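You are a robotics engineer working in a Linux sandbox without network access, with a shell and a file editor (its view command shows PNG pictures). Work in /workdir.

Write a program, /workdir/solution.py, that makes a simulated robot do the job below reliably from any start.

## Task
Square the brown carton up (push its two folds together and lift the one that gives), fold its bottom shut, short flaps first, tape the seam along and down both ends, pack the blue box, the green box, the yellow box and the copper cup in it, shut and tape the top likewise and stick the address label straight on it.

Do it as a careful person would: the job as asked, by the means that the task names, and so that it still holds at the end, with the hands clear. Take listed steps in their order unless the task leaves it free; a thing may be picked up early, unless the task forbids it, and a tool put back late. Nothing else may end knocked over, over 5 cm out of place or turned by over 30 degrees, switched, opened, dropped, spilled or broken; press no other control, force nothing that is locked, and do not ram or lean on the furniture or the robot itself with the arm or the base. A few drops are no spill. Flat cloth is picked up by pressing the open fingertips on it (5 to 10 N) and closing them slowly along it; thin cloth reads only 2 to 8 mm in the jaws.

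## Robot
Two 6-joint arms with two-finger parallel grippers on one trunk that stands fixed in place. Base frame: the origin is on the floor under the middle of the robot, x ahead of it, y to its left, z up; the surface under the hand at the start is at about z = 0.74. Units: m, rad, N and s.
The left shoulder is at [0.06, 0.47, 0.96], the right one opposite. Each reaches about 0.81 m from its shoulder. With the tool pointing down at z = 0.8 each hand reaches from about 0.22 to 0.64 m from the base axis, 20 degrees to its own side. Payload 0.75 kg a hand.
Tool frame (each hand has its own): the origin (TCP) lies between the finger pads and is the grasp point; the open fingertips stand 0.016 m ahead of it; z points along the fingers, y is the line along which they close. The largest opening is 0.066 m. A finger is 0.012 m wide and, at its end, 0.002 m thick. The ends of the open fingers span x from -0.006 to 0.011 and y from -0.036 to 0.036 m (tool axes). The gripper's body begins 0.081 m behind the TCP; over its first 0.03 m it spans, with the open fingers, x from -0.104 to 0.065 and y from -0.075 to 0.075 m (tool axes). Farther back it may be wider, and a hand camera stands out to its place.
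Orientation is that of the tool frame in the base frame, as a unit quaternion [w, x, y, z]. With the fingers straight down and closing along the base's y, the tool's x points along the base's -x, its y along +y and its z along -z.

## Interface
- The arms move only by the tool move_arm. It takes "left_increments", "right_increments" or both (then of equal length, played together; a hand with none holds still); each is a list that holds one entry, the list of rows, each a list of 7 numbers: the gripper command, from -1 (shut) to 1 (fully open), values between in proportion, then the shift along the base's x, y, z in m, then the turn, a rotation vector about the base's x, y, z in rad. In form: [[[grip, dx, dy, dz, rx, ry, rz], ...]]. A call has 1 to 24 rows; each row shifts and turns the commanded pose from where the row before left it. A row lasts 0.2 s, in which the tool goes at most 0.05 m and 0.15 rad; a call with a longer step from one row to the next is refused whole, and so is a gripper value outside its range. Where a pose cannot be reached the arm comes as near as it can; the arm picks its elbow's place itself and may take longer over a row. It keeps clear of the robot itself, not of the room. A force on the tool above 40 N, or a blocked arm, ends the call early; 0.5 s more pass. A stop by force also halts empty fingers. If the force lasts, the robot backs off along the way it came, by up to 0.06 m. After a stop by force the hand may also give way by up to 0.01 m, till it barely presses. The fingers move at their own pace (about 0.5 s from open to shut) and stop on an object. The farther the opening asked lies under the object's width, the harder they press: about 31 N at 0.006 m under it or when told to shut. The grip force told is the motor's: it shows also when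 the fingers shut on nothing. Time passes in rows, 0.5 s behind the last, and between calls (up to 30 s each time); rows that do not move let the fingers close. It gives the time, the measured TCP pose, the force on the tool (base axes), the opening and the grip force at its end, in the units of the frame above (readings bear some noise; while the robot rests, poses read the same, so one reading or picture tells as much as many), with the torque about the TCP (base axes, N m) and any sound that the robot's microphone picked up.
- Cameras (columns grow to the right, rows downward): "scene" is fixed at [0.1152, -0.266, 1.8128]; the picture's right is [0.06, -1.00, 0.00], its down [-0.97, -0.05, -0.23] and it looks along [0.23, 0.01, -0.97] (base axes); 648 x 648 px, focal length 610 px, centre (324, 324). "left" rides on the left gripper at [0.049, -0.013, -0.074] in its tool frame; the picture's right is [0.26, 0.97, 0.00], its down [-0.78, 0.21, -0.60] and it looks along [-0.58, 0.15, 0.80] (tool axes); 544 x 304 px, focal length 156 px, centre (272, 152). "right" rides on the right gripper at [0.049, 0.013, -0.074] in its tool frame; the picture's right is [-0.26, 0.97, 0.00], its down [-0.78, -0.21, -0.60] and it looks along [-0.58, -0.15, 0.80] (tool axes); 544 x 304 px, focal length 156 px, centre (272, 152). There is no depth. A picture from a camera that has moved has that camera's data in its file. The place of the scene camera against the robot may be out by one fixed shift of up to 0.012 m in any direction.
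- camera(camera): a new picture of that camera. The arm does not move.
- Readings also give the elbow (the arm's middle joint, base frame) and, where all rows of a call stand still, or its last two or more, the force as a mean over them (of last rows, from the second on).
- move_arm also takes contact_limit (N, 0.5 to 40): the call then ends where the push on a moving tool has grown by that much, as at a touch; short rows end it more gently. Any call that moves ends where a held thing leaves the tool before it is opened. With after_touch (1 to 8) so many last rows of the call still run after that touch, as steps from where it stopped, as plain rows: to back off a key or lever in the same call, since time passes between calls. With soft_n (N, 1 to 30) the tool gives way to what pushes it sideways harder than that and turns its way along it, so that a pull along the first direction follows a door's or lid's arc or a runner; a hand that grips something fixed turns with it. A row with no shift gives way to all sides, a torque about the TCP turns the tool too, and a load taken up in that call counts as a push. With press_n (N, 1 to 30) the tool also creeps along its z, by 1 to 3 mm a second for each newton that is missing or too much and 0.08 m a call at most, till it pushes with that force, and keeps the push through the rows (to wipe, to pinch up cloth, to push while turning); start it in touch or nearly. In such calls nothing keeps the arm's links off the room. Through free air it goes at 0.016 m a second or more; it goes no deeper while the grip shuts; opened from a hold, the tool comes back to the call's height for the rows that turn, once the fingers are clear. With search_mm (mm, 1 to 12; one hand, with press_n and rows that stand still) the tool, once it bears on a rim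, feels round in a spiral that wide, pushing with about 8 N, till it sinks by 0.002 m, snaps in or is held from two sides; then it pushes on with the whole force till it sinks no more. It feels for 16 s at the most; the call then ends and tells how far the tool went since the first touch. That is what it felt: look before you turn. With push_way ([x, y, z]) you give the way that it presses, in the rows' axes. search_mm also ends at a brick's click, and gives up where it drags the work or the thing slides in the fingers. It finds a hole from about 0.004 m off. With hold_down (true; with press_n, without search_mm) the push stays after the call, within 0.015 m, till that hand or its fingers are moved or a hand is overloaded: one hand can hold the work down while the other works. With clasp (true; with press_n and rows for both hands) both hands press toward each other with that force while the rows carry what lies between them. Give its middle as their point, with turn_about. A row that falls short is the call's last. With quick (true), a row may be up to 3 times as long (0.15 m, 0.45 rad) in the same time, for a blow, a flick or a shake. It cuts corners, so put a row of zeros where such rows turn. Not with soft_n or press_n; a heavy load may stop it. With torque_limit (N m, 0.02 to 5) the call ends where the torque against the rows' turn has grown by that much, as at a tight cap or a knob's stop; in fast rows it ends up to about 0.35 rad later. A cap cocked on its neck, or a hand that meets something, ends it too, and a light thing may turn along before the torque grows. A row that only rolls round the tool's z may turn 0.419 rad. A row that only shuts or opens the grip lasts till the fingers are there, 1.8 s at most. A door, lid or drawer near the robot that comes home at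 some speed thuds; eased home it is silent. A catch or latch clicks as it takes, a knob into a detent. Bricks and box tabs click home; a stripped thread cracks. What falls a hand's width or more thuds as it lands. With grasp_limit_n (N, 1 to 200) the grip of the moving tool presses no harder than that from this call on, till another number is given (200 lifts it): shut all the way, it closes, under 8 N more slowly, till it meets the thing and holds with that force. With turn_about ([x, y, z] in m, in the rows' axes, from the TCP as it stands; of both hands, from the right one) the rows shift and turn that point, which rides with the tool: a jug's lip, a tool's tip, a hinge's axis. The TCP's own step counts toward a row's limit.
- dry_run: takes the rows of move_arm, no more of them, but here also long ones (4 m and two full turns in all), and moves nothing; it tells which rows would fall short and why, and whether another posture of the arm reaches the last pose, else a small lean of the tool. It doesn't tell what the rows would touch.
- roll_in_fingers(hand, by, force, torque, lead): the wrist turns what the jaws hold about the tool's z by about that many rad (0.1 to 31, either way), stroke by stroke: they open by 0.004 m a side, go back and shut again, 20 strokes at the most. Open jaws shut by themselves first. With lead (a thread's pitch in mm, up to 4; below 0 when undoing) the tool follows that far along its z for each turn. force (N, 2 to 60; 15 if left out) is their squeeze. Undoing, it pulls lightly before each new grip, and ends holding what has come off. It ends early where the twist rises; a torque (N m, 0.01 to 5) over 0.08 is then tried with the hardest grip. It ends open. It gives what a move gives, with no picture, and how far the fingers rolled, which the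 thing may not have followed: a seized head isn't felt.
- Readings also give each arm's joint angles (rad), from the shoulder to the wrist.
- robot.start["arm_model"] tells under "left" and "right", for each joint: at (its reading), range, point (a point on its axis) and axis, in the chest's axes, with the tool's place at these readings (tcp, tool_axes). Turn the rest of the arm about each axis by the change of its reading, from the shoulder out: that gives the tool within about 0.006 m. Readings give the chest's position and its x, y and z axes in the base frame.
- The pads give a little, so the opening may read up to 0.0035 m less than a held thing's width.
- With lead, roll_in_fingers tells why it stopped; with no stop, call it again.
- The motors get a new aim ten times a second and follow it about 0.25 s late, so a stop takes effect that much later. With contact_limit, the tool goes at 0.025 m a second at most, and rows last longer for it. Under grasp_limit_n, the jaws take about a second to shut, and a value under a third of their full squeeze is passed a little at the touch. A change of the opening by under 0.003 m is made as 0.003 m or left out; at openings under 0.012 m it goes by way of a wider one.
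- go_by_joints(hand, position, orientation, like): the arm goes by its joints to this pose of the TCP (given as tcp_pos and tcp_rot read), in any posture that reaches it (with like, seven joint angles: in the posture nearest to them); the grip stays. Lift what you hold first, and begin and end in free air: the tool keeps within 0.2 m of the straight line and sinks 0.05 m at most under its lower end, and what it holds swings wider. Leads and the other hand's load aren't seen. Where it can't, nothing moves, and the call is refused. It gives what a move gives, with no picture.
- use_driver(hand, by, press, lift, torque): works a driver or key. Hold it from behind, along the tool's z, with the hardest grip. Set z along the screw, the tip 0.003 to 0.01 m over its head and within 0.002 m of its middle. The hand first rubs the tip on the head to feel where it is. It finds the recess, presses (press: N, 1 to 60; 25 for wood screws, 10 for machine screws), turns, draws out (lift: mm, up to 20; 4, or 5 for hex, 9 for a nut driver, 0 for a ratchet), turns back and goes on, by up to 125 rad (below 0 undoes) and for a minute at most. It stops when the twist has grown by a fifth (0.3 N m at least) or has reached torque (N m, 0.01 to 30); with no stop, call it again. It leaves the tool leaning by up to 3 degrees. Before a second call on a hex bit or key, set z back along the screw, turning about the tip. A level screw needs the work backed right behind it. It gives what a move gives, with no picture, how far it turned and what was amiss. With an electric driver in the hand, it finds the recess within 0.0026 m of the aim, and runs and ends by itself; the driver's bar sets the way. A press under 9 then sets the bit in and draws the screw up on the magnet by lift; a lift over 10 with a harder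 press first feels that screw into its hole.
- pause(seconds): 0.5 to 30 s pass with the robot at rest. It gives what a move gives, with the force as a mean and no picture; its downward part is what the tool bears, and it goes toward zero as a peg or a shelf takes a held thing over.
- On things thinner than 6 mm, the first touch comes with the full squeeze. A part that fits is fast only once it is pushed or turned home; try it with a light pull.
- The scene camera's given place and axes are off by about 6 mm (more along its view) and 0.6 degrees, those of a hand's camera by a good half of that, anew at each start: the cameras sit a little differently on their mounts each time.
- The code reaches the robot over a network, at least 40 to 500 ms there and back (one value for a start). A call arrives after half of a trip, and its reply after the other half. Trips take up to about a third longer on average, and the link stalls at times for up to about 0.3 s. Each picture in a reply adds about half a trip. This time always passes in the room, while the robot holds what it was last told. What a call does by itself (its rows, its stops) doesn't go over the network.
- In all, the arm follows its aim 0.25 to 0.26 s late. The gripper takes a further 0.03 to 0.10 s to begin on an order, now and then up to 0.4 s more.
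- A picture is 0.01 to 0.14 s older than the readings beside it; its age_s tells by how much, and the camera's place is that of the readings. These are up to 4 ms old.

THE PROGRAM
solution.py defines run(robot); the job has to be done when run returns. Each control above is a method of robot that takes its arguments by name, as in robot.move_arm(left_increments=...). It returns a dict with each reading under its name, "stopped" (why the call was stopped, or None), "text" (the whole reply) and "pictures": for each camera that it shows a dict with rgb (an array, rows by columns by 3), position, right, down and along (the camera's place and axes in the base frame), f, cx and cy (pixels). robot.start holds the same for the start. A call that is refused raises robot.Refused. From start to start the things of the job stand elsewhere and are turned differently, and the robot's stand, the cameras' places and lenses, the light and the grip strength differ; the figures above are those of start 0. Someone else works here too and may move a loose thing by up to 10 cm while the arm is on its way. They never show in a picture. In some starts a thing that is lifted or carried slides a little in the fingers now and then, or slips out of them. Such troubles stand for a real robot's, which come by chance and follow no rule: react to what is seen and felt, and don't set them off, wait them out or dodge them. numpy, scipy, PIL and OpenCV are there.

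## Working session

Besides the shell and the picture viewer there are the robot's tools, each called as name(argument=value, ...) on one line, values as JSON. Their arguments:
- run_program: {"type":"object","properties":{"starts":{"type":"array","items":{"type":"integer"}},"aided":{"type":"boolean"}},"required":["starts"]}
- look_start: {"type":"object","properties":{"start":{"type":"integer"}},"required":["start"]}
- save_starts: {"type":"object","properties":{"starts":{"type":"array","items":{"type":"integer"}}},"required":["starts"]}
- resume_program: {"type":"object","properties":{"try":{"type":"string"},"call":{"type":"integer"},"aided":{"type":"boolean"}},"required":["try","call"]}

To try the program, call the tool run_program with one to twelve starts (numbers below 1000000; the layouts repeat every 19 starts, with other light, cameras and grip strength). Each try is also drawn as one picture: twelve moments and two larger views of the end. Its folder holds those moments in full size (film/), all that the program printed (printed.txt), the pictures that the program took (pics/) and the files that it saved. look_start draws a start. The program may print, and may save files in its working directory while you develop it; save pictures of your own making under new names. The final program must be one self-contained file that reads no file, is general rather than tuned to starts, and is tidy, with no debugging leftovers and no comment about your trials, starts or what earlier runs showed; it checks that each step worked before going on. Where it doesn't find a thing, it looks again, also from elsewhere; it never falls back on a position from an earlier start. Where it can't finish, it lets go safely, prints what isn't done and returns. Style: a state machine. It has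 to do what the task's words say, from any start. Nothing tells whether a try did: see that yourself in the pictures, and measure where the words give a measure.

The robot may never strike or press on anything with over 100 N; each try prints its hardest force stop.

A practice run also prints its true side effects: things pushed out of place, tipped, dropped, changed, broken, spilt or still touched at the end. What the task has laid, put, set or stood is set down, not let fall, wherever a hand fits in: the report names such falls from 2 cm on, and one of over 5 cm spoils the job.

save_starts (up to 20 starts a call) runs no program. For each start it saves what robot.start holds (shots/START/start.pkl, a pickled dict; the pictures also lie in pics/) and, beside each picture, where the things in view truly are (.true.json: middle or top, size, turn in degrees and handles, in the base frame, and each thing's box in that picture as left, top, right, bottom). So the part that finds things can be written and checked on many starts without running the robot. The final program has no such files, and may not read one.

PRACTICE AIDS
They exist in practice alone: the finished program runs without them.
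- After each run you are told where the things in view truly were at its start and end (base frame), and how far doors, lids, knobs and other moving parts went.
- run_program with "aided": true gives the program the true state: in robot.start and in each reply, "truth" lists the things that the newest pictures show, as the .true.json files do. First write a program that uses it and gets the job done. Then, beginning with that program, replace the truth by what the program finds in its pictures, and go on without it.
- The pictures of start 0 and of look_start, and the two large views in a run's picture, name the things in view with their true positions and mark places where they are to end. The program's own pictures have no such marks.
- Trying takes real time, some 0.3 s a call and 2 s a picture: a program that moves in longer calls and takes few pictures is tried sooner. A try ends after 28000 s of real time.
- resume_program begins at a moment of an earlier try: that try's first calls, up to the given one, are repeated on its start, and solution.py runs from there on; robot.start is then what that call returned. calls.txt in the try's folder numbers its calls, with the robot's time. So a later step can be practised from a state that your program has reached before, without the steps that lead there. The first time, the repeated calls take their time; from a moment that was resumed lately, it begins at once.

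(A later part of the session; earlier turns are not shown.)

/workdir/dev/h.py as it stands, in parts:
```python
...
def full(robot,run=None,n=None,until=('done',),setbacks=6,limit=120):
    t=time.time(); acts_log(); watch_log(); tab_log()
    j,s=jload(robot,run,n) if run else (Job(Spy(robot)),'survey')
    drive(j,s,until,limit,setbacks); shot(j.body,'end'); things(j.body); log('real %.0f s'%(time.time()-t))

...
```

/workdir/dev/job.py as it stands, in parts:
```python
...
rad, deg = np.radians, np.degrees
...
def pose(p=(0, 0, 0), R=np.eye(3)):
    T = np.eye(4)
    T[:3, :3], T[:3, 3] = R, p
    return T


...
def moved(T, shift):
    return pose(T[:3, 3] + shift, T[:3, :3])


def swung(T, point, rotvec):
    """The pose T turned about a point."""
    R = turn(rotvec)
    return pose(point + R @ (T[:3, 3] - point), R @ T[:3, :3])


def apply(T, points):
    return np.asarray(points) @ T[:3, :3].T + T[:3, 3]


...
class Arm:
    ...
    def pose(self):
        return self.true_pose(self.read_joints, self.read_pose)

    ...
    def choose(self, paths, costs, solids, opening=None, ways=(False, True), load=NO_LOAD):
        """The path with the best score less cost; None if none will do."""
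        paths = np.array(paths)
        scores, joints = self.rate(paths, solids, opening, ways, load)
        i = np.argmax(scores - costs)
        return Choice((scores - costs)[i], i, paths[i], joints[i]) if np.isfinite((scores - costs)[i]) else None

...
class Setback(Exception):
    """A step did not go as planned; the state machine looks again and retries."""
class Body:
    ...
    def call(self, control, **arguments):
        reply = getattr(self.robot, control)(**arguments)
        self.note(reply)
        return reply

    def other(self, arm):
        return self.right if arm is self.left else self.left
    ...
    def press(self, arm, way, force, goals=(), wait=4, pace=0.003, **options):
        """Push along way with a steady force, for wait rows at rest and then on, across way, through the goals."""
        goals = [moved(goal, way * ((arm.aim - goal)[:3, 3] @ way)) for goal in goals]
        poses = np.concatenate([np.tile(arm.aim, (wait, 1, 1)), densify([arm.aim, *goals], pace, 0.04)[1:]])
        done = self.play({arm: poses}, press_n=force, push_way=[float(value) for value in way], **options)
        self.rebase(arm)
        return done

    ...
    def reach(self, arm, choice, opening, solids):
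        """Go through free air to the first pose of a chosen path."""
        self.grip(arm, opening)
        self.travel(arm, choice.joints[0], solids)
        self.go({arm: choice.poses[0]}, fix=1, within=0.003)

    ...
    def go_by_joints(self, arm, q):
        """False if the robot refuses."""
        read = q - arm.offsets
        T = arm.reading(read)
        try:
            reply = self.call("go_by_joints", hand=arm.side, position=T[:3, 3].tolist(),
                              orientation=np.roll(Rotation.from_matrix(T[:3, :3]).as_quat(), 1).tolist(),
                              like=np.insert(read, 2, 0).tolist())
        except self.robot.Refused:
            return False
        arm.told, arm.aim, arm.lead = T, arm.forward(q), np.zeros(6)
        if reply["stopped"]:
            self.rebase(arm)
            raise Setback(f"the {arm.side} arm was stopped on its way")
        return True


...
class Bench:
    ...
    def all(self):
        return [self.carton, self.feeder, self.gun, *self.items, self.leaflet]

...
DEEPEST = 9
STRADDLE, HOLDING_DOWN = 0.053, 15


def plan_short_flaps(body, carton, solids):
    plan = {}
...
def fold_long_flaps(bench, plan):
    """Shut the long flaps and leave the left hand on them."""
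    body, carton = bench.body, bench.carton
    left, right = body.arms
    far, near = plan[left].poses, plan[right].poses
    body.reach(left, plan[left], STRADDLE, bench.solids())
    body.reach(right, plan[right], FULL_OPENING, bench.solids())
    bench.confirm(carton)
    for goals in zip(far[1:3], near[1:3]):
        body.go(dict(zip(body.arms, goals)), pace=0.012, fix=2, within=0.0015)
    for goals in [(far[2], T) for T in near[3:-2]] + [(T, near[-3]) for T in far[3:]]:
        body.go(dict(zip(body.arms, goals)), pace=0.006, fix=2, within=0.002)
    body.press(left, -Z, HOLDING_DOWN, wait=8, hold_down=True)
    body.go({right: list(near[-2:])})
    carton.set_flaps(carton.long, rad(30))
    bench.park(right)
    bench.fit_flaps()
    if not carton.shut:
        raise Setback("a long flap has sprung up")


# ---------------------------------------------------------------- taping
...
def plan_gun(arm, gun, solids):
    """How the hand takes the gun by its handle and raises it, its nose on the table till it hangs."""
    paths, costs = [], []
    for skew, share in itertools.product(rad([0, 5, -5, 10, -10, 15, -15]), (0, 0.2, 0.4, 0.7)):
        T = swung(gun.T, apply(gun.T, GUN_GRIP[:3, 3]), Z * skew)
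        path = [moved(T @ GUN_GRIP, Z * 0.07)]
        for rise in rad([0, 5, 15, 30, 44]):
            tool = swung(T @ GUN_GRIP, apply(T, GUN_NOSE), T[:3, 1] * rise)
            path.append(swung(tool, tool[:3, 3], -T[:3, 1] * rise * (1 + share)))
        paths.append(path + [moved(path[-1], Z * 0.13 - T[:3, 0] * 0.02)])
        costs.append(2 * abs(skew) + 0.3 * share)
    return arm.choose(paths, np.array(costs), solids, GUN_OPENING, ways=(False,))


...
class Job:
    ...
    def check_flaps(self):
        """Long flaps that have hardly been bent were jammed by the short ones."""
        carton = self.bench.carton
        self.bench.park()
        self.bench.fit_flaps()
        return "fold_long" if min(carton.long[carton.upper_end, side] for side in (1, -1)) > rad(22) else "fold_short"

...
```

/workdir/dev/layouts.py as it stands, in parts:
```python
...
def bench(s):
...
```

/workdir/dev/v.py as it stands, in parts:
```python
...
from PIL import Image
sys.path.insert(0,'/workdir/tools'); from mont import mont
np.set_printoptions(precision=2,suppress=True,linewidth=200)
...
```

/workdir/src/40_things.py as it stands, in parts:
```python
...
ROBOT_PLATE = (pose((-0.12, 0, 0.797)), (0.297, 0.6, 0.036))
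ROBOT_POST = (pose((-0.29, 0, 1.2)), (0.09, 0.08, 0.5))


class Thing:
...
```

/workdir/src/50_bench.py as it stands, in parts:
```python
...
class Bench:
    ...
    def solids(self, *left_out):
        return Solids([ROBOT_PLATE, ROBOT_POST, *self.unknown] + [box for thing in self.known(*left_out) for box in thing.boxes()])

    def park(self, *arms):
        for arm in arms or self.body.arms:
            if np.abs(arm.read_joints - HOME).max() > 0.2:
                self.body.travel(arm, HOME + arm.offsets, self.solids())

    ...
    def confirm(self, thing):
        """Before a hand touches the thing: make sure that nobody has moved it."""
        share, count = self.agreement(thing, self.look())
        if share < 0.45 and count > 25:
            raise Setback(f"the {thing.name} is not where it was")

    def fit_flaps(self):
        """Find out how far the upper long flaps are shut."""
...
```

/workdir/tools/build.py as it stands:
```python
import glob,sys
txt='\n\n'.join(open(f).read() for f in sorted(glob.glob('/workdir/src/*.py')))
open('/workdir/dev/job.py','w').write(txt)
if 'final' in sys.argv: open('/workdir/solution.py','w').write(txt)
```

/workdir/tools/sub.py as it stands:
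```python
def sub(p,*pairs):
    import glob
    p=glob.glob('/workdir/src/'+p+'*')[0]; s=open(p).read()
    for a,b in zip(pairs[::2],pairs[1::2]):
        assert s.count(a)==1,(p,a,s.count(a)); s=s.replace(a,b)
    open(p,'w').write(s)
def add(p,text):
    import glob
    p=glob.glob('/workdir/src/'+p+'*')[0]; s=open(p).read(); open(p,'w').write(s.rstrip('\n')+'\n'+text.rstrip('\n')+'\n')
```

```bash
cd /workdir && python3 - <<'E'
import sys; sys.path.insert(0,'/workdir/tools')
from sub import *
sub('40','''ROBOT_POST = (pose((-0.29, 0, 1.2)), (0.09, 0.08, 0.5))
''','''ROBOT_POST = (pose((-0.29, 0, 1.2)), (0.09, 0.08, 0.5))
ARM_FEET = [(pose((0.06, y, 0.85)), (0.103, 0.08, 0.05)) for y in (0.47, -0.47)]
''')
sub('50','ROBOT_PLATE, ROBOT_POST, *self.unknown','ROBOT_PLATE, ROBOT_POST, *ARM_FEET, *self.unknown')
sub('20','''        paths = np.array(paths)
        scores, joints = self.rate''','''        if not len(paths):
            return None
        paths = np.array(paths)
        scores, joints = self.rate''')
sub('65','''    for skew, share in itertools.product(rad([0, 5, -5, 10, -10, 15, -15]), (0, 0.2, 0.4, 0.7)):
        T = swung(gun.T, apply(gun.T, GUN_GRIP[:3, 3]), Z * skew)
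        path = [moved(T @ GUN_GRIP, Z * 0.07)]
        for rise in rad([0, 5, 15, 30, 44]):
            tool = swung(T @ GUN_GRIP, apply(T, GUN_NOSE), T[:3, 1] * rise)
            path.append(swung(tool, tool[:3, 3], -T[:3, 1] * rise * (1 + share)))
        paths.append(path + [moved(path[-1], Z * 0.13 - T[:3, 0] * 0.02)])
        costs.append(2 * abs(skew) + 0.3 * share)''','''    for skew, share, lean in itertools.product(rad([0, 5, -5, 10, -10, 15, -15]), (0, 0.2, 0.4, 0.7), rad([0, 8, 16])):
        T, path = swung(gun.T, apply(gun.T, GUN_GRIP[:3, 3]), Z * skew), []
        for rise in rad([0, 5, 15, 30, 44]):
            tool = swung(T @ GUN_GRIP, apply(T, GUN_NOSE), T[:3, 1] * rise)
            path.append(swung(tool, tool[:3, 3], T[:3, 1] * (max(lean - rise / 2, 0) - rise * (1 + share))))
        paths.append([moved(path[0], Z * 0.07), *path, moved(path[-1], Z * 0.13 - T[:3, 0] * 0.02)])
        costs.append(2 * abs(skew) + 0.3 * share + 0.5 * lean)''')
sub('62','''    body.reach(left, plan[left], STRADDLE, bench.solids())
    body.reach(right, plan[right], FULL_OPENING, bench.solids())
    bench.confirm(carton)
    for goals in zip(far[1:3], near[1:3]):
        body.go(dict(zip(body.arms, goals)), pace=0.012, fix=2, within=0.0015)
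    for goals in [(far[2], T) for T in near[3:-2]] + [(T, near[-3]) for T in far[3:]]:
        body.go(dict(zip(body.arms, goals)), pace=0.006, fix=2, within=0.002)
    body.press(left, -Z, HOLDING_DOWN, wait=8, hold_down=True)
    body.go({right: list(near[-2:])})
''','''    body.reach(left, plan[left], STRADDLE, bench.solids())
    if carton.least_bend > CREASED:
        body.go({left: moved(far[-1], Z * 0.06)}, fix=2, within=0.002)
        bench.confirm(carton)
        body.go({left: far[-1]}, pace=0.006, fix=2, within=0.002)
        body.press(left, -Z, HOLDING_DOWN, wait=8, hold_down=True)
    else:
        body.reach(right, plan[right], FULL_OPENING, bench.solids())
        bench.confirm(carton)
        for goals in zip(far[1:3], near[1:3]):
            body.go(dict(zip(body.arms, goals)), pace=0.012, fix=2, within=0.0015)
        for goals in [(far[2], T) for T in near[3:-2]] + [(T, near[-3]) for T in far[3:]]:
            body.go(dict(zip(body.arms, goals)), pace=0.006, fix=2, within=0.002)
        body.press(left, -Z, HOLDING_DOWN, wait=8, hold_down=True)
        body.go({right: list(near[-2:])})
''','''STRADDLE, HOLDING_DOWN = 0.053, 15
''','''STRADDLE, HOLDING_DOWN = 0.053, 15
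# Long flaps that lean in by more than this are shut by the left hand alone.
CREASED = rad(46)
''')
sub('90','''        carton = self.bench.carton
        self.bench.park()
        self.bench.fit_flaps()
        return "fold_long" if min(carton.long[carton.upper_end, side] for side in (1, -1)) > rad(22) else "fold_short"''',
'''        self.bench.park()
        self.bench.fit_flaps()
        return "fold_long" if self.bench.carton.least_bend > rad(22) else "fold_short"''')
E
sed -n 100,235p src/40_things.py; cat src/50_bench.py
```

```text
    def boxes(self):
        return placed(self.T, [(pose(HANDLE), HANDLE_HALF), (pose(ROLL), ROLL_HALF + Z * 0.005),
                               (pose((0.12, -0.035, 0)), vec(0.034, 0.028, 0.029))])

    def parts(self):
        return [part(self.T @ pose(HANDLE), HANDLE_HALF, RED), part(self.T @ pose(ROLL), ROLL_HALF, ORANGE, DRUM)]


class Leaflet(Thing):
    """The leaning leaflet, known by its two lowest pictures; its frame is in the middle of its foot."""

    yaws, least_match = range(-12, 13, 3), 0.25
    SHEET = pose(R=turn(Y * rad(24)))

    def __init__(self):
        super().__init__("leaflet", (0, 0.42, 0))

    def boxes(self):
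        return [(self.T @ self.SHEET @ pose((0.05, 0, 0.15)), vec(0.055, 0.215, 0.155))]

    def parts(self):
        return [part(self.T @ self.SHEET @ pose((0, y, 0.051)), (0.001, 0.047, 0.035), BROWN) for y in (0.102, -0.1)]


FINGER_END = ConvexHull([(x, y, z) for z, xs, ys in ((0.016, (-0.0026, 0.0075), (0.0006, 0.0024)),
                                                     (-0.012, (-0.0078, 0.0135), (0.0006, 0.0135))) for x in xs for y in ys])


class Fingers:
    """The ends of a hand's fingers as they stand now."""

    def __init__(self, arm):
        self.ends = [part(arm.pose @ pose(Y * side * arm.width / 2), (1, side, 1), DARK, FINGER_END) for side in (1, -1)]

    def parts(self):
        return self.ends


CARD, FLAP = 0.0034, 0.075
INNER_LENGTH, INNER_WIDTH = 0.22, 0.15
HALF_LENGTH, HALF_WIDTH, HALF_HEIGHT = INNER_LENGTH / 2 + CARD, INNER_WIDTH / 2 + CARD, 0.05
SHORT_HINGE, LONG_HINGE = vec(0.112, 0, 0.0475), vec(0, 0.0765, 0.0515)
BOTTOM, TOP = 1, -1
FLAPS = list(itertools.product((BOTTOM, TOP), (1, -1)))
FLAT, SQUARE = rad(2), rad(90)
# How the carton rests: its roll about the seam, and the height of its middle over the table.
WAYS = BOTTOM_UP, ON_FRONT, UPRIGHT, ON_BACK = (0, 0.1265), (90, HALF_WIDTH), (180, 0.052), (-90, HALF_WIDTH)


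def resting(x, y, yaw, way):
    roll, height = way
    return planar(x, y, yaw, TABLE + height) @ pose(R=turn(X * rad(roll)))


class Carton:
    """Its frame has x along the seam, y from the front wall to the back wall and z towards the bottom.
    The front wall keeps its place in that frame when the angle at the corners changes."""

    name, least_match = "carton", 0.4

    def __init__(self, T=None, angle=SQUARE):
        self.T, self.angle, self.rigid = T, angle, False
        self.short = dict.fromkeys(FLAPS, 0.0)
        self.long = dict.fromkeys(FLAPS, 0.0)

    def guesses(self, x, y):
        if self.angle < rad(20):
            return [resting(x, y, yaw, ON_FRONT) for yaw in rad(range(-160, -20, 4))]
        return [resting(x, y, yaw, way) for way in WAYS for yaw in rad(range(-180, 180, 10))]

    def twins(self):
        """The poses in which it looks just the same."""
        middle = (heading(self.angle) - Y) * INNER_WIDTH / 2
        return [self.T, self.T @ swung(pose(), middle, Z * math.pi)] if self.angle > rad(20) else [self.T]

    @property
    def shut(self):
        return all(self.long[self.upper_end, side] > rad(75) for side in (1, -1))

    @property
    def way(self):
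        roll = math.atan2(self.T[2, 1], self.T[2, 2])
        return min(WAYS, key=lambda way: abs(wrap(rad(way[0]) - roll)))

    @property
    def upper_end(self):
        """The end that is up or, if the carton lies, the one that is to come up."""
        return TOP if self.way == UPRIGHT or self.way != BOTTOM_UP and self.rigid else BOTTOM

    @property
    def seam_frame(self):
        """Frame in the middle of the upper opening, with x along the seam, away from the left arm."""
        x, y, z = apply(self.T, (heading(self.angle) - Y) * INNER_WIDTH / 2 + Z * LONG_HINGE * self.upper_end)
        return planar(x, y, wrap(bearing(self.T[:3, 0]) + rad(40), math.pi) - rad(40), z)

    @property
    def top(self):
        if self.shut:
            return Z * self.upper_end * (LONG_HINGE[2] + CARD / 2)
        return apply(self.wall(True, 1), (-0.07 * math.cos(self.angle), CARD / 2, 0))

    def set_flaps(self, flaps, angle):
        for side in (1, -1):
            flaps[self.upper_end, side] = angle

    def wall(self, long, side):
        """Frame in the middle of a wall, with x along it and y out of the carton."""
        across = heading(self.angle)
        middle = (across - Y) * INNER_WIDTH / 2 + side * (across * INNER_WIDTH if long else X * INNER_LENGTH) / 2
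        out = side * (Y if long else np.cross(across, Z))
        return pose(middle + out * CARD / 2, axes(Z, y=out))

    def flap(self, long, end, side):
        """Frame in the middle of a flap's hinge, with x along it and z towards its free edge."""
        angle, hinge = (self.long[end, side], LONG_HINGE) if long else (self.short[end, side], SHORT_HINGE)
        return self.wall(long, side) @ pose(Z * hinge[2] * end, turn(X * (angle if end == BOTTOM else math.pi - angle)))

    def shape(self):
        """Walls and flaps as boxes in the carton's frame."""
        boxes = []
        for long, side in itertools.product((True, False), (1, -1)):
            half = (INNER_LENGTH if long else INNER_WIDTH) / 2
            boxes.append((self.wall(long, side), vec(half, CARD / 2, HALF_HEIGHT)))
            boxes += [(self.flap(long, end, side) @ pose(Z * FLAP / 2), vec(half - 0.002, CARD / 2, FLAP / 2)) for end in (BOTTOM, TOP)]
        return boxes

    def boxes(self):
        return placed(self.T, self.shape())

    def parts(self):
        return [part(T, half, BROWN) for T, half in self.boxes()]

    def as_if(self, T=None, angle=None):
        other = copy.deepcopy(self)
        other.T, other.angle = self.T if T is None else T, angle or self.angle
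# ---------------------------------------------------------------- knowing the table

HOME = vec(-0.6, -0.6, 1.9, 0, 1.84, 0)
JOINT_SPREAD = rad([1.5, 1, 1, 4, 2, 3])
BEFORE_LOOKING = [(pose((0.5, 0, TABLE)), (0.5, 0.8, 0.09)), (pose((0.75, -0.2, 0.87), turn(Y * 0.3)), (0.14, 0.3, 0.2))]


class Bench:
    """The things on the table, and the cameras that keep track of them."""

    def __init__(self, body):
        self.body = body
        self.cameras = {arm: Camera(arm) for arm in (None, *body.arms)}
        self.carton, self.feeder, self.gun, self.leaflet = Carton(angle=FLAT), Feeder(), Gun(), Leaflet()
        self.items, self.label = make_items(), Thing("label", 2 * LABEL_HALF, WHITE)
        self.area = self.near_edge = None
        self.unknown = BEFORE_LOOKING
        self.chance = np.random.default_rng(1)

    @property
    def all(self):
        return [self.carton, self.feeder, self.gun, *self.items, self.leaflet]

    def known(self, *left_out):
        return [thing for thing in self.all if thing.T is not None and thing not in left_out]

    def solids(self, *left_out):
        return Solids([ROBOT_PLATE, ROBOT_POST, *ARM_FEET, *self.unknown] + [box for thing in self.known(*left_out) for box in thing.boxes()])

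    def park(self, *arms):
        for arm in arms or self.body.arms:
            if np.abs(arm.read_joints - HOME).max() > 0.2:
                self.body.travel(arm, HOME + arm.offsets, self.solids())

    def look(self, arm=None):
        """A view from the scene camera or from that of an arm."""
        camera = self.cameras[arm]
        picture = self.body.call("camera", camera=camera.name)["pictures"][camera.name]
        return View(camera, picture, [ROBOT_PLATE] + [box for other in self.body.arms if other is not arm for box in other.boxes()])

    def agreement(self, thing, view):
        return view.agreement(thing, [piece for other in self.known(thing) for piece in other.parts()])

    def refine(self, thing, view, *knobs):
        """Fit the thing to the view; True if it is then seen where it is thought to be."""
        adjust([view], [thing], [table_knob(thing), *knobs], self.known(thing))
        share, count = self.agreement(thing, view)
        return share > 0.55 and count > 12

    def search(self, thing, view):
        """Look for the thing all over the view; its pose stays as it was if it is not there."""
        before = thing.T
        thing.T = pose((0.4, -0.1, TABLE)) if before is None else before
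        fixed = [piece for other in self.known(thing) if thing is self.leaflet for piece in other.parts()]
        for _ in range(2):
            match = view.search(thing, thing.guesses(*thing.T[:2, 3]), self.area, fixed)
        if match > thing.least_match and (thing is self.leaflet or self.refine(thing, view)):
            return True
        thing.T = before
        return False

    def locate(self, thing, view):
        """Bring the thing's pose up to date; False if the view does not show it."""
        before = thing.T
        if self.refine(thing, view):
            return True
        thing.T = before
        return self.search(thing, view)

    def refresh(self):
        """Get the arms out of sight and bring all that the scene camera shows up to date."""
        self.park()
        view, carton = self.look(), self.carton
        before = carton.T, carton.angle
        if not self.fit_carton(view):
            carton.T, carton.angle = before
            raise Setback("the carton is not to be seen")
        for thing in self.known(carton, self.leaflet):
            share, count = self.agreement(thing, view)
            if share < 0.5 and count > 25:
                self.locate(thing, view)
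        return view

    def glance(self):
        """Fit the carton anew while a hand is on it; it is then known to be near where it was."""
        carton, kept = self.carton, copy.deepcopy(vars(self.carton))
        if not self.refine(carton, self.look(), *self.carton_knobs()):
            vars(carton).update(kept)

    def confirm(self, thing):
        """Before a hand touches the thing: make sure that nobody has moved it."""
        share, count = self.agreement(thing, self.look())
        if share < 0.45 and count > 25:
            raise Setback(f"the {thing.name} is not where it was")

    def fit_flaps(self):
        """Find out how far the upper long flaps are shut."""
        view, carton = self.look(), self.carton
        fits, start = [], carton.T
        for near, far in itertools.product(rad([90, 55, 25, 0]), repeat=2):
            carton.T, carton.long[carton.upper_end, -1], carton.long[carton.upper_end, 1] = start, near, far
            self.refine(carton, view, *self.carton_knobs())
            fits.append((self.agreement(carton, view)[0], copy.deepcopy(vars(carton))))
            if fits[-1][0] > 0.9:
                break
        vars(carton).update(max(fits, key=lambda fit: fit[0])[1])

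    def carton_knobs(self):
        carton = self.carton
        loose = [key for key in FLAPS if carton.angle > rad(20) and carton.long[key] != SQUARE]
        return [flap_knob(carton.long, key, 0.05) for key in loose] + [number_knob(carton, "angle", 0.2 * (not carton.rigid), carton.angle)]

    def fit_carton(self, view):
        """Fit place and, while the tube can still shear, angle of the carton; from where it was, else from anywhere."""
        carton, expected = self.carton, self.carton.T
        for angle in [None, carton.angle] + ([] if carton.rigid else list(rad([90, 70, 50, 30, 15, 110, 2]))):
            if angle is not None:
                carton.angle = angle
                view.search(carton, carton.guesses(*carton.T[:2, 3]), self.area, [])
                carton.T = min(carton.twins(), key=lambda T: np.linalg.norm((T - expected)[:3, :3]))
            for _ in range(2):
                self.refine(carton, view, *self.carton_knobs())
            if self.agreement(carton, view)[0] > 0.7:
                return True
        return False

    def find_table(self, view):
        """The cells that belong to the table, and where its near edge is."""
        bright = cv2.morphologyEx(np.uint8(view.on_table(view.mask(WHITE)) > 0.5), cv2.MORPH_OPEN, np.ones((5, 5)))
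        self.near_edge = GRID_X[np.argmax(bright[:, (GRID_Y > -0.4) & (GRID_Y < 0.3)].mean(1) > 0.2)]
        self.area = (GRID[..., 0] > self.near_edge - 0.02) & (GRID[..., 0] < 0.75) & (GRID[..., 1] < 0.45)

    def peek(self, arm, target, facing=Z):
        """Look at a point of a surface that faces some way with a hand's camera, from a place chosen by chance."""
        solids = self.solids()
        for _ in range(1000):
            way = heading(bearing(target - arm.shoulder) + self.chance.uniform(-1.6, 1.6))
            R = leaning(way, self.chance.uniform(0, 0.9)) @ turn(Z * self.chance.uniform(-1.5, 1.5))
            sight = R @ unit(vec(-0.3, 0, 1))
            T = pose(target + sight * self.chance.uniform(0.14, 0.26) / min(sight[2], -0.5), R)
            seen_from = unit((T @ self.cameras[arm].mount)[:3, 3] - target) if facing is not Z else Z
            choice = seen_from @ facing > 0.45 and arm.choose(T[None, None], np.zeros(1), solids, FULL_OPENING)
            if choice and choice.score > 0.6:
                try:
                    self.body.travel(arm, choice.joints[0], solids)
                except Setback:
                    continue
                self.body.grip(arm, FULL_OPENING)
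                return self.look(arm)
        raise Setback(f"the {arm.side} camera has no place to look from")

    def arm_knobs(self, arm):
        return [number_knob(arm, "offsets", JOINT_SPREAD, np.zeros(6)),
                pose_knob(arm, "base", arm.read_base, [0.004] * 3 + [0.003, 0.003, 0], arm.read_base)]

    def camera_knob(self, arm):
        camera = self.cameras[arm]
        if arm is None:
            return pose_knob(camera, "mount", camera.given, [0.01] * 3 + [0.01] * 3, camera.given)
        return pose_knob(camera, "mount", pose(FINGERTIP), [0.0002] * 3 + [0.005] * 3)

    def survey(self):
        """Find all things, and learn from many views of them how arms and cameras differ from their readings."""
        body = self.body
        self.park()
        scene = self.look()
        self.find_table(scene)
        for thing in self.all:
            self.search(thing, scene)
        if self.carton.T is None:
            raise Setback("the carton is not to be seen")
        self.unknown = BEFORE_LOOKING[:1 if self.leaflet.T is not None else 2]
        left_fold, right_fold = apply(self.carton.T, [(-0.11, -HALF_WIDTH, 0), (0.26, -HALF_WIDTH, 0)])
        targets = {body.right: [(left_fold + right_fold) / 2] * 7 + [right_fold - Y * 0.08] * 3,
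                   body.left: [left_fold] * 7 + [left_fold + Y * 0.18] * 3}
        views = [scene]
        for arm, points in targets.items():
            mine = []
            for point in points:
                mine.append(self.peek(arm, point))
                if len(mine) <= 3:
                    adjust(mine[-1:], [Fingers(arm)], [pose_knob(self.cameras[arm], "mount", pose(), [0.003] * 3 + [0] * 3)])
            self.park(arm)
            adjust(mine, [self.carton], self.arm_knobs(arm), reaches=(40, 25, 15, 8))
            views += mine
        if self.agreement(self.carton, self.look())[0] < 0.55:
            raise Setback("the carton was moved")
        self.calibrate(views, (8, 5))
        for thing in self.all:
            if thing.T is None and not any(self.search(thing, view) for view in views[::-1]) and thing is not self.leaflet:
                raise Setback(f"the {thing.name} is not to be seen")
        self.calibrate(views, (5, 3, 3))
        if np.median([self.agreement(self.carton, view)[0] for view in views]) < 0.7:
            raise Setback("the cameras do not agree")
        self.search(self.leaflet, scene)
        self.find_table(scene)
        self.unknown = []
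        body.rebase(*body.arms)

    def calibrate(self, views, reaches):
        things = self.known(self.leaflet)
        knobs = [knob for arm in self.body.arms for knob in self.arm_knobs(arm)]
        adjust(views, things, knobs + [self.camera_knob(arm) for arm in self.cameras] + [table_knob(thing) for thing in things],
               reaches=reaches)
```

```bash
cd /workdir && python3 - <<'E'
import sys; sys.path.insert(0,'/workdir/tools')
from sub import *
sub('40','''    @property
    def shut(self):
        return all(self.long[self.upper_end, side] > rad(75) for side in (1, -1))
''','''    @property
    def least_bend(self):
        """Of the two upper long flaps."""
        return min(self.long[self.upper_end, side] for side in (1, -1))

    @property
    def shut(self):
        return self.least_bend > rad(75)
''')
sub('30','''        reply = getattr(self.robot, control)(**arguments)
''','''        try:
            reply = getattr(self.robot, control)(**arguments)
        except self.robot.Refused as refusal:
            raise Setback(f"the robot refused: {refusal}") from refusal
''','''        except self.robot.Refused:
            return False''','''        except Setback:
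            return False''')
E
python3 tools/build.py; nproc; cat tools/vall; cat > solution.py <<'E'
import sys; sys.path.insert(0,'/workdir/dev')
from h import *
def run(robot):
    full(robot)
E
```

```text
2
#!/bin/bash
# vall seed layouts...
seed=$1; shift; export OMP_NUM_THREADS=1 OPENBLAS_NUM_THREADS=1
printf '%s\n' "$@" | xargs -P2 -n1 timeout 500 /workdir/tools/py /workdir/dev/virtual.py $seed | sort -n
```

run_program(starts=[19,24,22,29], aided=true)

```text
start 19: the program ran to its end; ended at 2598 s after 1635 calls; force stops 1, the hardest at 56 N; side effects: blue box was let fall 2 cm into its place; picture: runs/116_start19/film.png
truly, at the start (base frame, m): brown carton middle [0.371, -0.263, 0.742], turned -81.0 degrees; blue box middle [0.393, 0.156, 0.756], turned 113.0 degrees; brown carton inside top [0.327, -0.271, 0.818], turned -81.0 degrees; green box middle [0.287, -0.033, 0.754], turned 15.0 degrees; yellow box middle [0.393, -0.022, 0.752], turned 109.0 degrees; copper cup middle [0.239, 0.062, 0.761], turned 165.0 degrees; address label middle [0.525, 0.078, 0.815], turned -94.0 degrees; label feeder middle [0.551, 0.076, 0.777], turned -94.0 degrees; brown carton left wall middle [0.365, -0.229, 0.748], turned to 2.0 degrees (shut 90.0, open 0.0); brown carton left bottom flap middle [0.281, -0.243, 0.748], turned to 0.0 degrees (shut 90.0, open 0.0); brown carton front bottom flap middle [0.283, -0.278, 0.742], turned to 0.0 degrees (shut 90.0, open 0.0); brown carton back wall middle [0.395, -0.411, 0.751], turned to 178.0 degrees (shut 90.0, open 0.0); brown carton back bottom flap middle [0.308, -0.426, 0.751], turned to 0.0 degrees (shut 90.0, open 0.0); brown carton left top flap middle [0.449, -0.215, 0.748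], turned to 0.0 degrees (shut 90.0, open 0.0); brown carton front top flap middle [0.458, -0.249, 0.742], turned to 0.0 degrees (shut 90.0, open 0.0); brown carton back top flap middle [0.483, -0.396, 0.751], turned to 0.0 degrees (shut 90.0, open 0.0)
truly, at the end (base frame, m): brown carton middle [0.424, -0.195, 0.792], turned -32.0 degrees; address label middle [0.402, -0.236, 0.845], turned -120.0 degrees; red tape gun middle [0.287, -0.618, 0.767], turned -168.0 degrees; brown carton back top flap middle [0.366, -0.295, 0.843], turned to 89.8 degrees (shut 90.0, open 0.0); brown carton back wall middle [0.346, -0.328, 0.792], turned to 91.4 degrees (shut 90.0, open 0.0)
truly, parts that move: brown carton left wall turns from 90 (shut) to 0 (open) degrees: 2 at the start, 2 to 135 on the way, 88.6 at the end; brown carton left bottom flap turns from 90 (shut) to 0 (open) degrees: 0 at the start, 0 to 150.5 on the way, 89.7 at the end; brown carton front bottom flap turns from 90 (shut) to 0 (open) degrees: 0 at the start, -0.6 to 90.4 on the way, 89.9 at the end; brown carton back wall turns from 90 (shut) to 0 (open) degrees: 178 at the start, 45 to 178 on the way, 91.4 at the end; brown carton back bottom flap turns from 90 (shut) to 0 (open) degrees: 0 at the start, -5.6 to 90.4 on the way, 90 at the end; brown carton left top flap turns from 90 (shut) to 0 (open) degrees: 0 at the start, 0 to 146.8 on the way, 90 at the end; brown carton front top flap turns from 90 (shut) to 0 (open) degrees: 0 at the start, -5.1 to 90.3 on the way, 90.3 at the end; brown carton back top flap turns from 90 (shut) to 0 (open) degrees: 0 at the start, -2.8 to 90.3 on the way, 89.8 at the end

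start 24: the program ran to its end; ended at 664 s after 515 calls; force stops 2, the hardest at 45 N; side effects: none; picture: runs/116_start24/film.png
truly, at the start (base frame, m): brown carton middle [0.388, -0.101, 0.742], turned -83.0 degrees; blue box middle [0.302, 0.337, 0.756], turned -96.0 degrees; brown carton inside top [0.343, -0.107, 0.818], turned -83.0 degrees; green box middle [0.367, 0.07, 0.754], turned 172.0 degrees; yellow box middle [0.415, 0.248, 0.752], turned -93.0 degrees; copper cup middle [0.296, 0.196, 0.761], turned -71.0 degrees; address label middle [0.52, 0.185, 0.815], turned -56.0 degrees; brown carton left wall middle [0.383, -0.067, 0.748], turned to 2.0 degrees (shut 90.0, open 0.0); brown carton back wall middle [0.407, -0.25, 0.751], turned to 178.0 degrees (shut 90.0, open 0.0); brown carton front top flap middle [0.476, -0.09, 0.742], turned to 0.0 degrees (shut 90.0, open 0.0); brown carton left top flap middle [0.467, -0.056, 0.748], turned to 0.0 degrees (shut 90.0, open 0.0); brown carton front bottom flap middle [0.299, -0.113, 0.742], turned to 0.0 degrees (shut 90.0, open 0.0); brown carton left bottom flap middle [0.299, -0.078, 0.748], turned to 0.0 degrees (shut 90.0, open 0.0); brown carton back top flap middle [0.495, -0.239, 0.751], turned to 0.0 degrees (shut 90.0, open 0.0); brown carton back bottom flap middle [0.319, -0.262, 0.751], turned to 0.0 degrees (shut 90.0, open 0.0); leaflet middle [0.681, -0.146, 0.873], turned -87.0 degrees
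truly, at the end (base frame, m): brown carton middle [0.321, -0.607, 0.766], turned -93.0 degrees; blue box middle [0.302, 0.337, 0.756], turned -96.0 degrees; green box middle [0.503, 0.351, 0.754], turned 90.0 degrees; yellow box middle [0.415, 0.248, 0.752], turned -93.0 degrees; copper cup middle [0.411, 0.351, 0.761], turned -97.0 degrees; address label middle [0.52, 0.185, 0.815], turned -56.0 degrees; brown carton back bottom flap middle [0.23, -0.674, 0.902], turned to 0.1 degrees (shut 90.0, open 0.0); brown carton left bottom flap middle [0.241, -0.53, 0.859], turned to 0.2 degrees (shut 90.0, open 0.0); brown carton back wall middle [0.319, -0.679, 0.902], turned to 105.8 degrees (shut 90.0, open 0.0); brown carton left wall middle [0.326, -0.534, 0.858], turned to 74.2 degrees (shut 90.0, open 0.0); brown carton back top flap middle [0.407, -0.683, 0.902], turned to -1.0 degrees (shut 90.0, open 0.0); brown carton left top flap middle [0.411, -0.539, 0.857], turned to 1.3 degrees (shut 90.0, open 0.0); brown carton front bottom flap middle [0.233, -0.603, 0.767], turned to 1.4 degrees (shut 90.0, open 0.0); brown carton right bottom flap middle [0.23, -0.748, 0.81], turned to 0.0 degrees (shut 90.0, open 0.0); red tape gun middle [0.36, -0.465, 0.769], turned 7.0 degrees; brown carton front top flap middle [0.41, -0.612, 0.766], turned to 1.2 degrees (shut 90.0, open 0.0)
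truly, parts that move: brown carton left wall turns from 90 (shut) to 0 (open) degrees: 2 at the start, 2 to 135 on the way, 74.2 at the end; brown carton back wall turns from 90 (shut) to 0 (open) degrees: 178 at the start, 45 to 178 on the way, 105.8 at the end; brown carton front top flap turns from 90 (shut) to 0 (open) degrees: 0 at the start, 0 to 1.8 on the way, 1.2 at the end; brown carton left top flap turns from 90 (shut) to 0 (open) degrees: 0 at the start, 0 to 10 on the way, 1.3 at the end; brown carton front bottom flap turns from 90 (shut) to 0 (open) degrees: 0 at the start, 0 to 1.4 on the way, 1.4 at the end; brown carton left bottom flap turns from 90 (shut) to 0 (open) degrees: 0 at the start, 0 to 0.2 on the way, 0.2 at the end; brown carton back top flap turns from 90 (shut) to 0 (open) degrees: 0 at the start, -5.7 to 0 on the way, -1 at the end; brown carton back bottom flap turns from 90 (shut) to 0 (open) degrees: 0 at the start, 0 to 0.1 on the way, 0.1 at the end

start 22: the program ran to its end; ended at 1487 s after 1048 calls; force stops 0; side effects: none; picture: runs/116_start22/film.png
truly, at the start (base frame, m): brown carton middle [0.371, -0.148, 0.742], turned -79.0 degrees; blue box middle [0.496, 0.051, 0.756], turned -140.0 degrees; brown carton inside top [0.327, -0.157, 0.818], turned -79.0 degrees; green box middle [0.275, 0.031, 0.754], turned 141.0 degrees; yellow box middle [0.396, 0.179, 0.752], turned 0.0 degrees; copper cup middle [0.271, 0.133, 0.761], turned -138.0 degrees; address label middle [0.504, 0.215, 0.815], turned -77.0 degrees; brown carton back wall middle [0.4, -0.295, 0.751], turned to 178.0 degrees (shut 90.0, open 0.0); brown carton back bottom flap middle [0.313, -0.312, 0.751], turned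 to 0.0 degrees (shut 90.0, open 0.0); brown carton left wall middle [0.364, -0.114, 0.748], turned to 2.0 degrees (shut 90.0, open 0.0); brown carton front bottom flap middle [0.283, -0.165, 0.742], turned to 0.0 degrees (shut 90.0, open 0.0); brown carton left bottom flap middle [0.28, -0.13, 0.748], turned to 0.0 degrees (shut 90.0, open 0.0); label feeder middle [0.529, 0.221, 0.777], turned -77.0 degrees; brown carton back top flap middle [0.487, -0.278, 0.751], turned to 0.0 degrees (shut 90.0, open 0.0); brown carton front top flap middle [0.458, -0.131, 0.742], turned to 0.0 degrees (shut 90.0, open 0.0); brown carton left top flap middle [0.447, -0.097, 0.748], turned to 0.0 degrees (shut 90.0, open 0.0)
truly, at the end (base frame, m): brown carton middle [0.427, -0.12, 0.792], turned -4.0 degrees; blue box middle [0.309, 0.304, 0.756], turned -150.0 degrees; brown carton inside top [0.421, -0.197, 0.748], turned -4.0 degrees; green box middle [0.393, -0.17, 0.761], turned 97.0 degrees; yellow box middle [0.336, -0.033, 0.752], turned 121.0 degrees; copper cup middle [0.55, 0.09, 0.761], turned -63.0 degrees; address label middle [0.504, 0.215, 0.815], turned -77.0 degrees; brown carton front top flap middle [0.427, -0.119, 0.881], turned to -1.4 degrees (shut 90.0, open 0.0); brown carton left top flap middle [0.31, -0.189, 0.878], turned to -0.1 degrees (shut 90.0, open 0.0); brown carton front bottom flap middle [0.424, -0.158, 0.742], turned to 90.0 degrees (shut 90.0, open 0.0); brown carton left bottom flap middle [0.348, -0.192, 0.746], turned to 89.7 degrees (shut 90.0, open 0.0); brown carton back bottom flap middle [0.419, -0.235, 0.742], turned to 89.8 degrees (shut 90.0, open 0.0); brown carton right bottom flap middle [0.495, -0.202, 0.746], turned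 to 89.7 degrees (shut 90.0, open 0.0); brown carton back top flap middle [0.417, -0.272, 0.882], turned to 1.2 degrees (shut 90.0, open 0.0); brown carton back wall middle [0.416, -0.273, 0.793], turned to 90.3 degrees (shut 90.0, open 0.0); brown carton right top flap middle [0.533, -0.204, 0.878], turned to 0.0 degrees (shut 90.0, open 0.0)
truly, parts that move: brown carton back wall turns from 90 (shut) to 0 (open) degrees: 178 at the start, 45 to 178 on the way, 90.3 at the end; brown carton back bottom flap turns from 90 (shut) to 0 (open) degrees: 0 at the start, -8.8 to 90.4 on the way, 89.8 at the end; brown carton left wall turns from 90 (shut) to 0 (open) degrees: 2 at the start, 2 to 135 on the way, 89.7 at the end; brown carton front bottom flap turns from 90 (shut) to 0 (open) degrees: 0 at the start, 0 to 90.3 on the way, 90 at the end; brown carton left bottom flap turns from 90 (shut) to 0 (open) degrees: 0 at the start, 0 to 149.3 on the way, 89.7 at the end; brown carton back top flap turns from 90 (shut) to 0 (open) degrees: 0 at the start, 0 to 2.4 on the way, 1.2 at the end; brown carton front top flap turns from 90 (shut) to 0 (open) degrees: 0 at the start, -6.7 to 9.1 on the way, -1.4 at the end; brown carton left top flap turns from 90 (shut) to 0 (open) degrees: 0 at the start, -0.1 to 0 on the way, -0.1 at the end

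start 29: the program ran to its end; ended at 1412 s after 989 calls; force stops 1, the hardest at 42 N; side effects: none; picture: runs/116_start29/film.png
truly, at the start (base frame, m): brown carton middle [0.37, -0.125, 0.742], turned -90.0 degrees; blue box middle [0.52, 0.035, 0.756], turned -175.0 degrees; brown carton inside top [0.325, -0.125, 0.818], turned -90.0 degrees; green box middle [0.258, 0.043, 0.754], turned -105.0 degrees; yellow box middle [0.422, 0.041, 0.752], turned 67.0 degrees; copper cup middle [0.274, 0.194, 0.761], turned -23.0 degrees; address label middle [0.47, 0.185, 0.815], turned -90.0 degrees; label feeder middle [0.496, 0.185, 0.777], turned -90.0 degrees; brown carton left bottom flap middle [0.285, -0.09, 0.748], turned to 0.0 degrees (shut 90.0, open 0.0); brown carton front bottom flap middle [0.281, -0.125, 0.742], turned to 0.0 degrees (shut 90.0, open 0.0); brown carton left wall middle [0.37, -0.09, 0.748], turned to 2.0 degrees (shut 90.0, open 0.0); brown carton back bottom flap middle [0.281, -0.275, 0.751], turned to 0.0 degrees (shut 90.0, open 0.0); brown carton back wall middle [0.37, -0.275, 0.751], turned to 178.0 degrees (shut 90.0, open 0.0); brown carton left top flap middle [0.455, -0.09, 0.748], turned to 0.0 degrees (shut 90.0, open 0.0); brown carton front top flap middle [0.459, -0.125, 0.742], turned to 0.0 degrees (shut 90.0, open 0.0); brown carton back top flap middle [0.459, -0.275, 0.751], turned to 0.0 degrees (shut 90.0, open 0.0)
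truly, at the end (base frame, m): brown carton middle [0.41, -0.121, 0.792], turned -8.0 degrees; blue box middle [0.429, -0.193, 0.762], turned -109.0 degrees; brown carton inside top [0.4, -0.197, 0.748], turned -8.0 degrees; green box middle [0.364, -0.17, 0.761], turned -95.0 degrees; yellow box middle [0.484, -0.175, 0.759], turned 65.0 degrees; copper cup middle [0.274, 0.194, 0.761], turned -23.0 degrees; address label middle [0.47, 0.185, 0.815], turned -90.0 degrees; brown carton back top flap middle [0.395, -0.271, 0.882], turned to 4.3 degrees (shut 90.0, open 0.0); red tape gun middle [0.408, -0.501, 0.769], turned 6.0 degrees
truly, parts that move: brown carton left bottom flap turns from 90 (shut) to 0 (open) degrees: 0 at the start, 0 to 152.7 on the way, 89.7 at the end; brown carton front bottom flap turns from 90 (shut) to 0 (open) degrees: 0 at the start, -6.1 to 90.3 on the way, 90 at the end; brown carton left wall turns from 90 (shut) to 0 (open) degrees: 2 at the start, 2 to 135 on the way, 88.1 at the end; brown carton back bottom flap turns from 90 (shut) to 0 (open) degrees: 0 at the start, -8 to 90.4 on the way, 89.8 at the end; brown carton back wall turns from 90 (shut) to 0 (open) degrees: 178 at the start, 45 to 178 on the way, 91.9 at the end; brown carton left top flap turns from 90 (shut) to 0 (open) degrees: 0 at the start, 0 to 0.4 on the way, 0.3 at the end; brown carton front top flap turns from 90 (shut) to 0 (open) degrees: 0 at the start, -6.6 to 7.9 on the way, -1.4 at the end; brown carton back top flap turns from 90 (shut) to 0 (open) degrees: 0 at the start, 0 to 4.6 on the way, 4.3 at the end
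```

```bash
cd /workdir; tools/sm 4
```

```text
== 116_start19
survey:0 square:101 fold_short:245 fold_long:321 fetch_gun:411 tape:425 
  SETBACK 457 the tape has parted ['tape', 'along_the_top', 'roll', 'rips']
tape:461 return_gun:525 check_tape:547 pack:565 fold_short:1061 fold_long:1130 fetch_gun:1217 tape:1232 
  SETBACK 1297 the tape does not run ['tape', 'down_the_wall', 'roll']
tape:1301 
  SETBACK 1365 the tape does not run ['tape', 'down_the_wall', 'roll']
tape:1369 
  SETBACK 1441 the tape does not run ['tape', 'down_the_wall', 'roll']
return_gun:1449 
  ! 1467 move_arm stopped in row 1 (right hand): the held thing left the tool; the commanded pose is now the []
  ! 1468 move_arm stopped in row 4 (right hand): the force on the tool passed its limit at 56 N (the reading []
check_tape:1471 label:1491 press_label:1538 finish:1630 
1634 END done cart(-3,1;0) labe(-2,3;0) tape(107,18;-6) leaf(3,-4;-3)
real 1781 s
== 116_start22
survey:0 square:101 fold_short:312 fold_long:393 fetch_gun:481 tape:495 return_gun:556 check_tape:575 pack:595 
  SETBACK 941 the yellow box is not where it was ['pack', 'pack', 'g', 'take']
pack:947 
  SETBACK 962 the yellow box is not where it was ['pack', 'pack', 'g', 'take']
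pack:968 
  SETBACK 983 the yellow box is not where it was ['pack', 'pack', 'g', 'take']
pack:989 
  SETBACK 1004 the yellow box is not where it was ['pack', 'pack', 'g', 'take']
pack:1010 
  SETBACK 1025 the yellow box is not where it was ['pack', 'pack', 'g', 'take']
pack:1031 
  SETBACK 1046 the yellow box is not where it was ['pack', 'pack', 'g', 'take']
1047 END pack cart(4,-4;-0) labe(8,-3;0) tape(-0,-5;-1) yell(5,-2;-1) blue(7,-2;0) copp(6,-4;-27) leaf(7,-13;-3)
real 1023 s
== 116_start24
survey:0 square:94 
  ! 218 move_arm stopped in row 1 (left hand): the force on the tool passed its limit at 45 N (the readings []
  SETBACK 218 a move was stopped ['square', 'g', 'raise_walls', 'go']
square:227 
  ! 352 move_arm stopped in row 1 (left hand): the force on the tool passed its limit at 42 N (the readings []
  SETBACK 352 a move was stopped ['square', 'g', 'raise_walls', 'go']
square:361 
  SETBACK 501 the carton is not to be seen ['square', 'refresh', 'refresh']
square:504 
  SETBACK 505 the carton is not to be seen ['square', 'refresh', 'refresh']
square:508 
  SETBACK 509 the carton is not to be seen ['square', 'refresh', 'refresh']
square:512 
  SETBACK 513 the carton is not to be seen ['square', 'refresh', 'refresh']
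514 END square cart(47,586;7) labe(3,-1;-0) tape(37,-24;68) gree(5,-1;-0) yell(3,0;1) blue(3,-1;0) copp(1,-1;-83) leaf(7,-3;0)
real 417 s
== 116_start29
survey:0 square:101 fold_short:263 fold_long:336 fetch_gun:433 tape:447 
  SETBACK 450 the tape gun is not seen in the hand ['tape', 'set_swing', 'watch', 'watch_gun']
tape:454 return_gun:516 check_tape:534 pack:554 
  ! 619 move_arm stopped in row 1 (right hand): the force on the tool passed its limit at 42 N (the reading []
  SETBACK 619 a move was stopped ['pack', 'bring', 'lay_on_side', 'g', 'clasp_and_lead', 'go']
pack:628 
  SETBACK 838 the yellow box is not where it was ['pack', 'pack', 'g', 'take']
pack:844 
  SETBACK 979 there is no way to move the copper cup ['pack', 'pack', 'make_room']
pack:982 
  SETBACK 983 there is no way to move the copper cup ['pack', 'pack', 'make_room']
pack:986 
  SETBACK 987 there is no way to move the copper cup ['pack', 'pack', 'make_room']
988 END pack cart(-3,-2;0) labe(-0,-2;-1) tape(-6,-2;0) copp(173,-701;43) leaf(-1,-7;-3)
real 938 s
```

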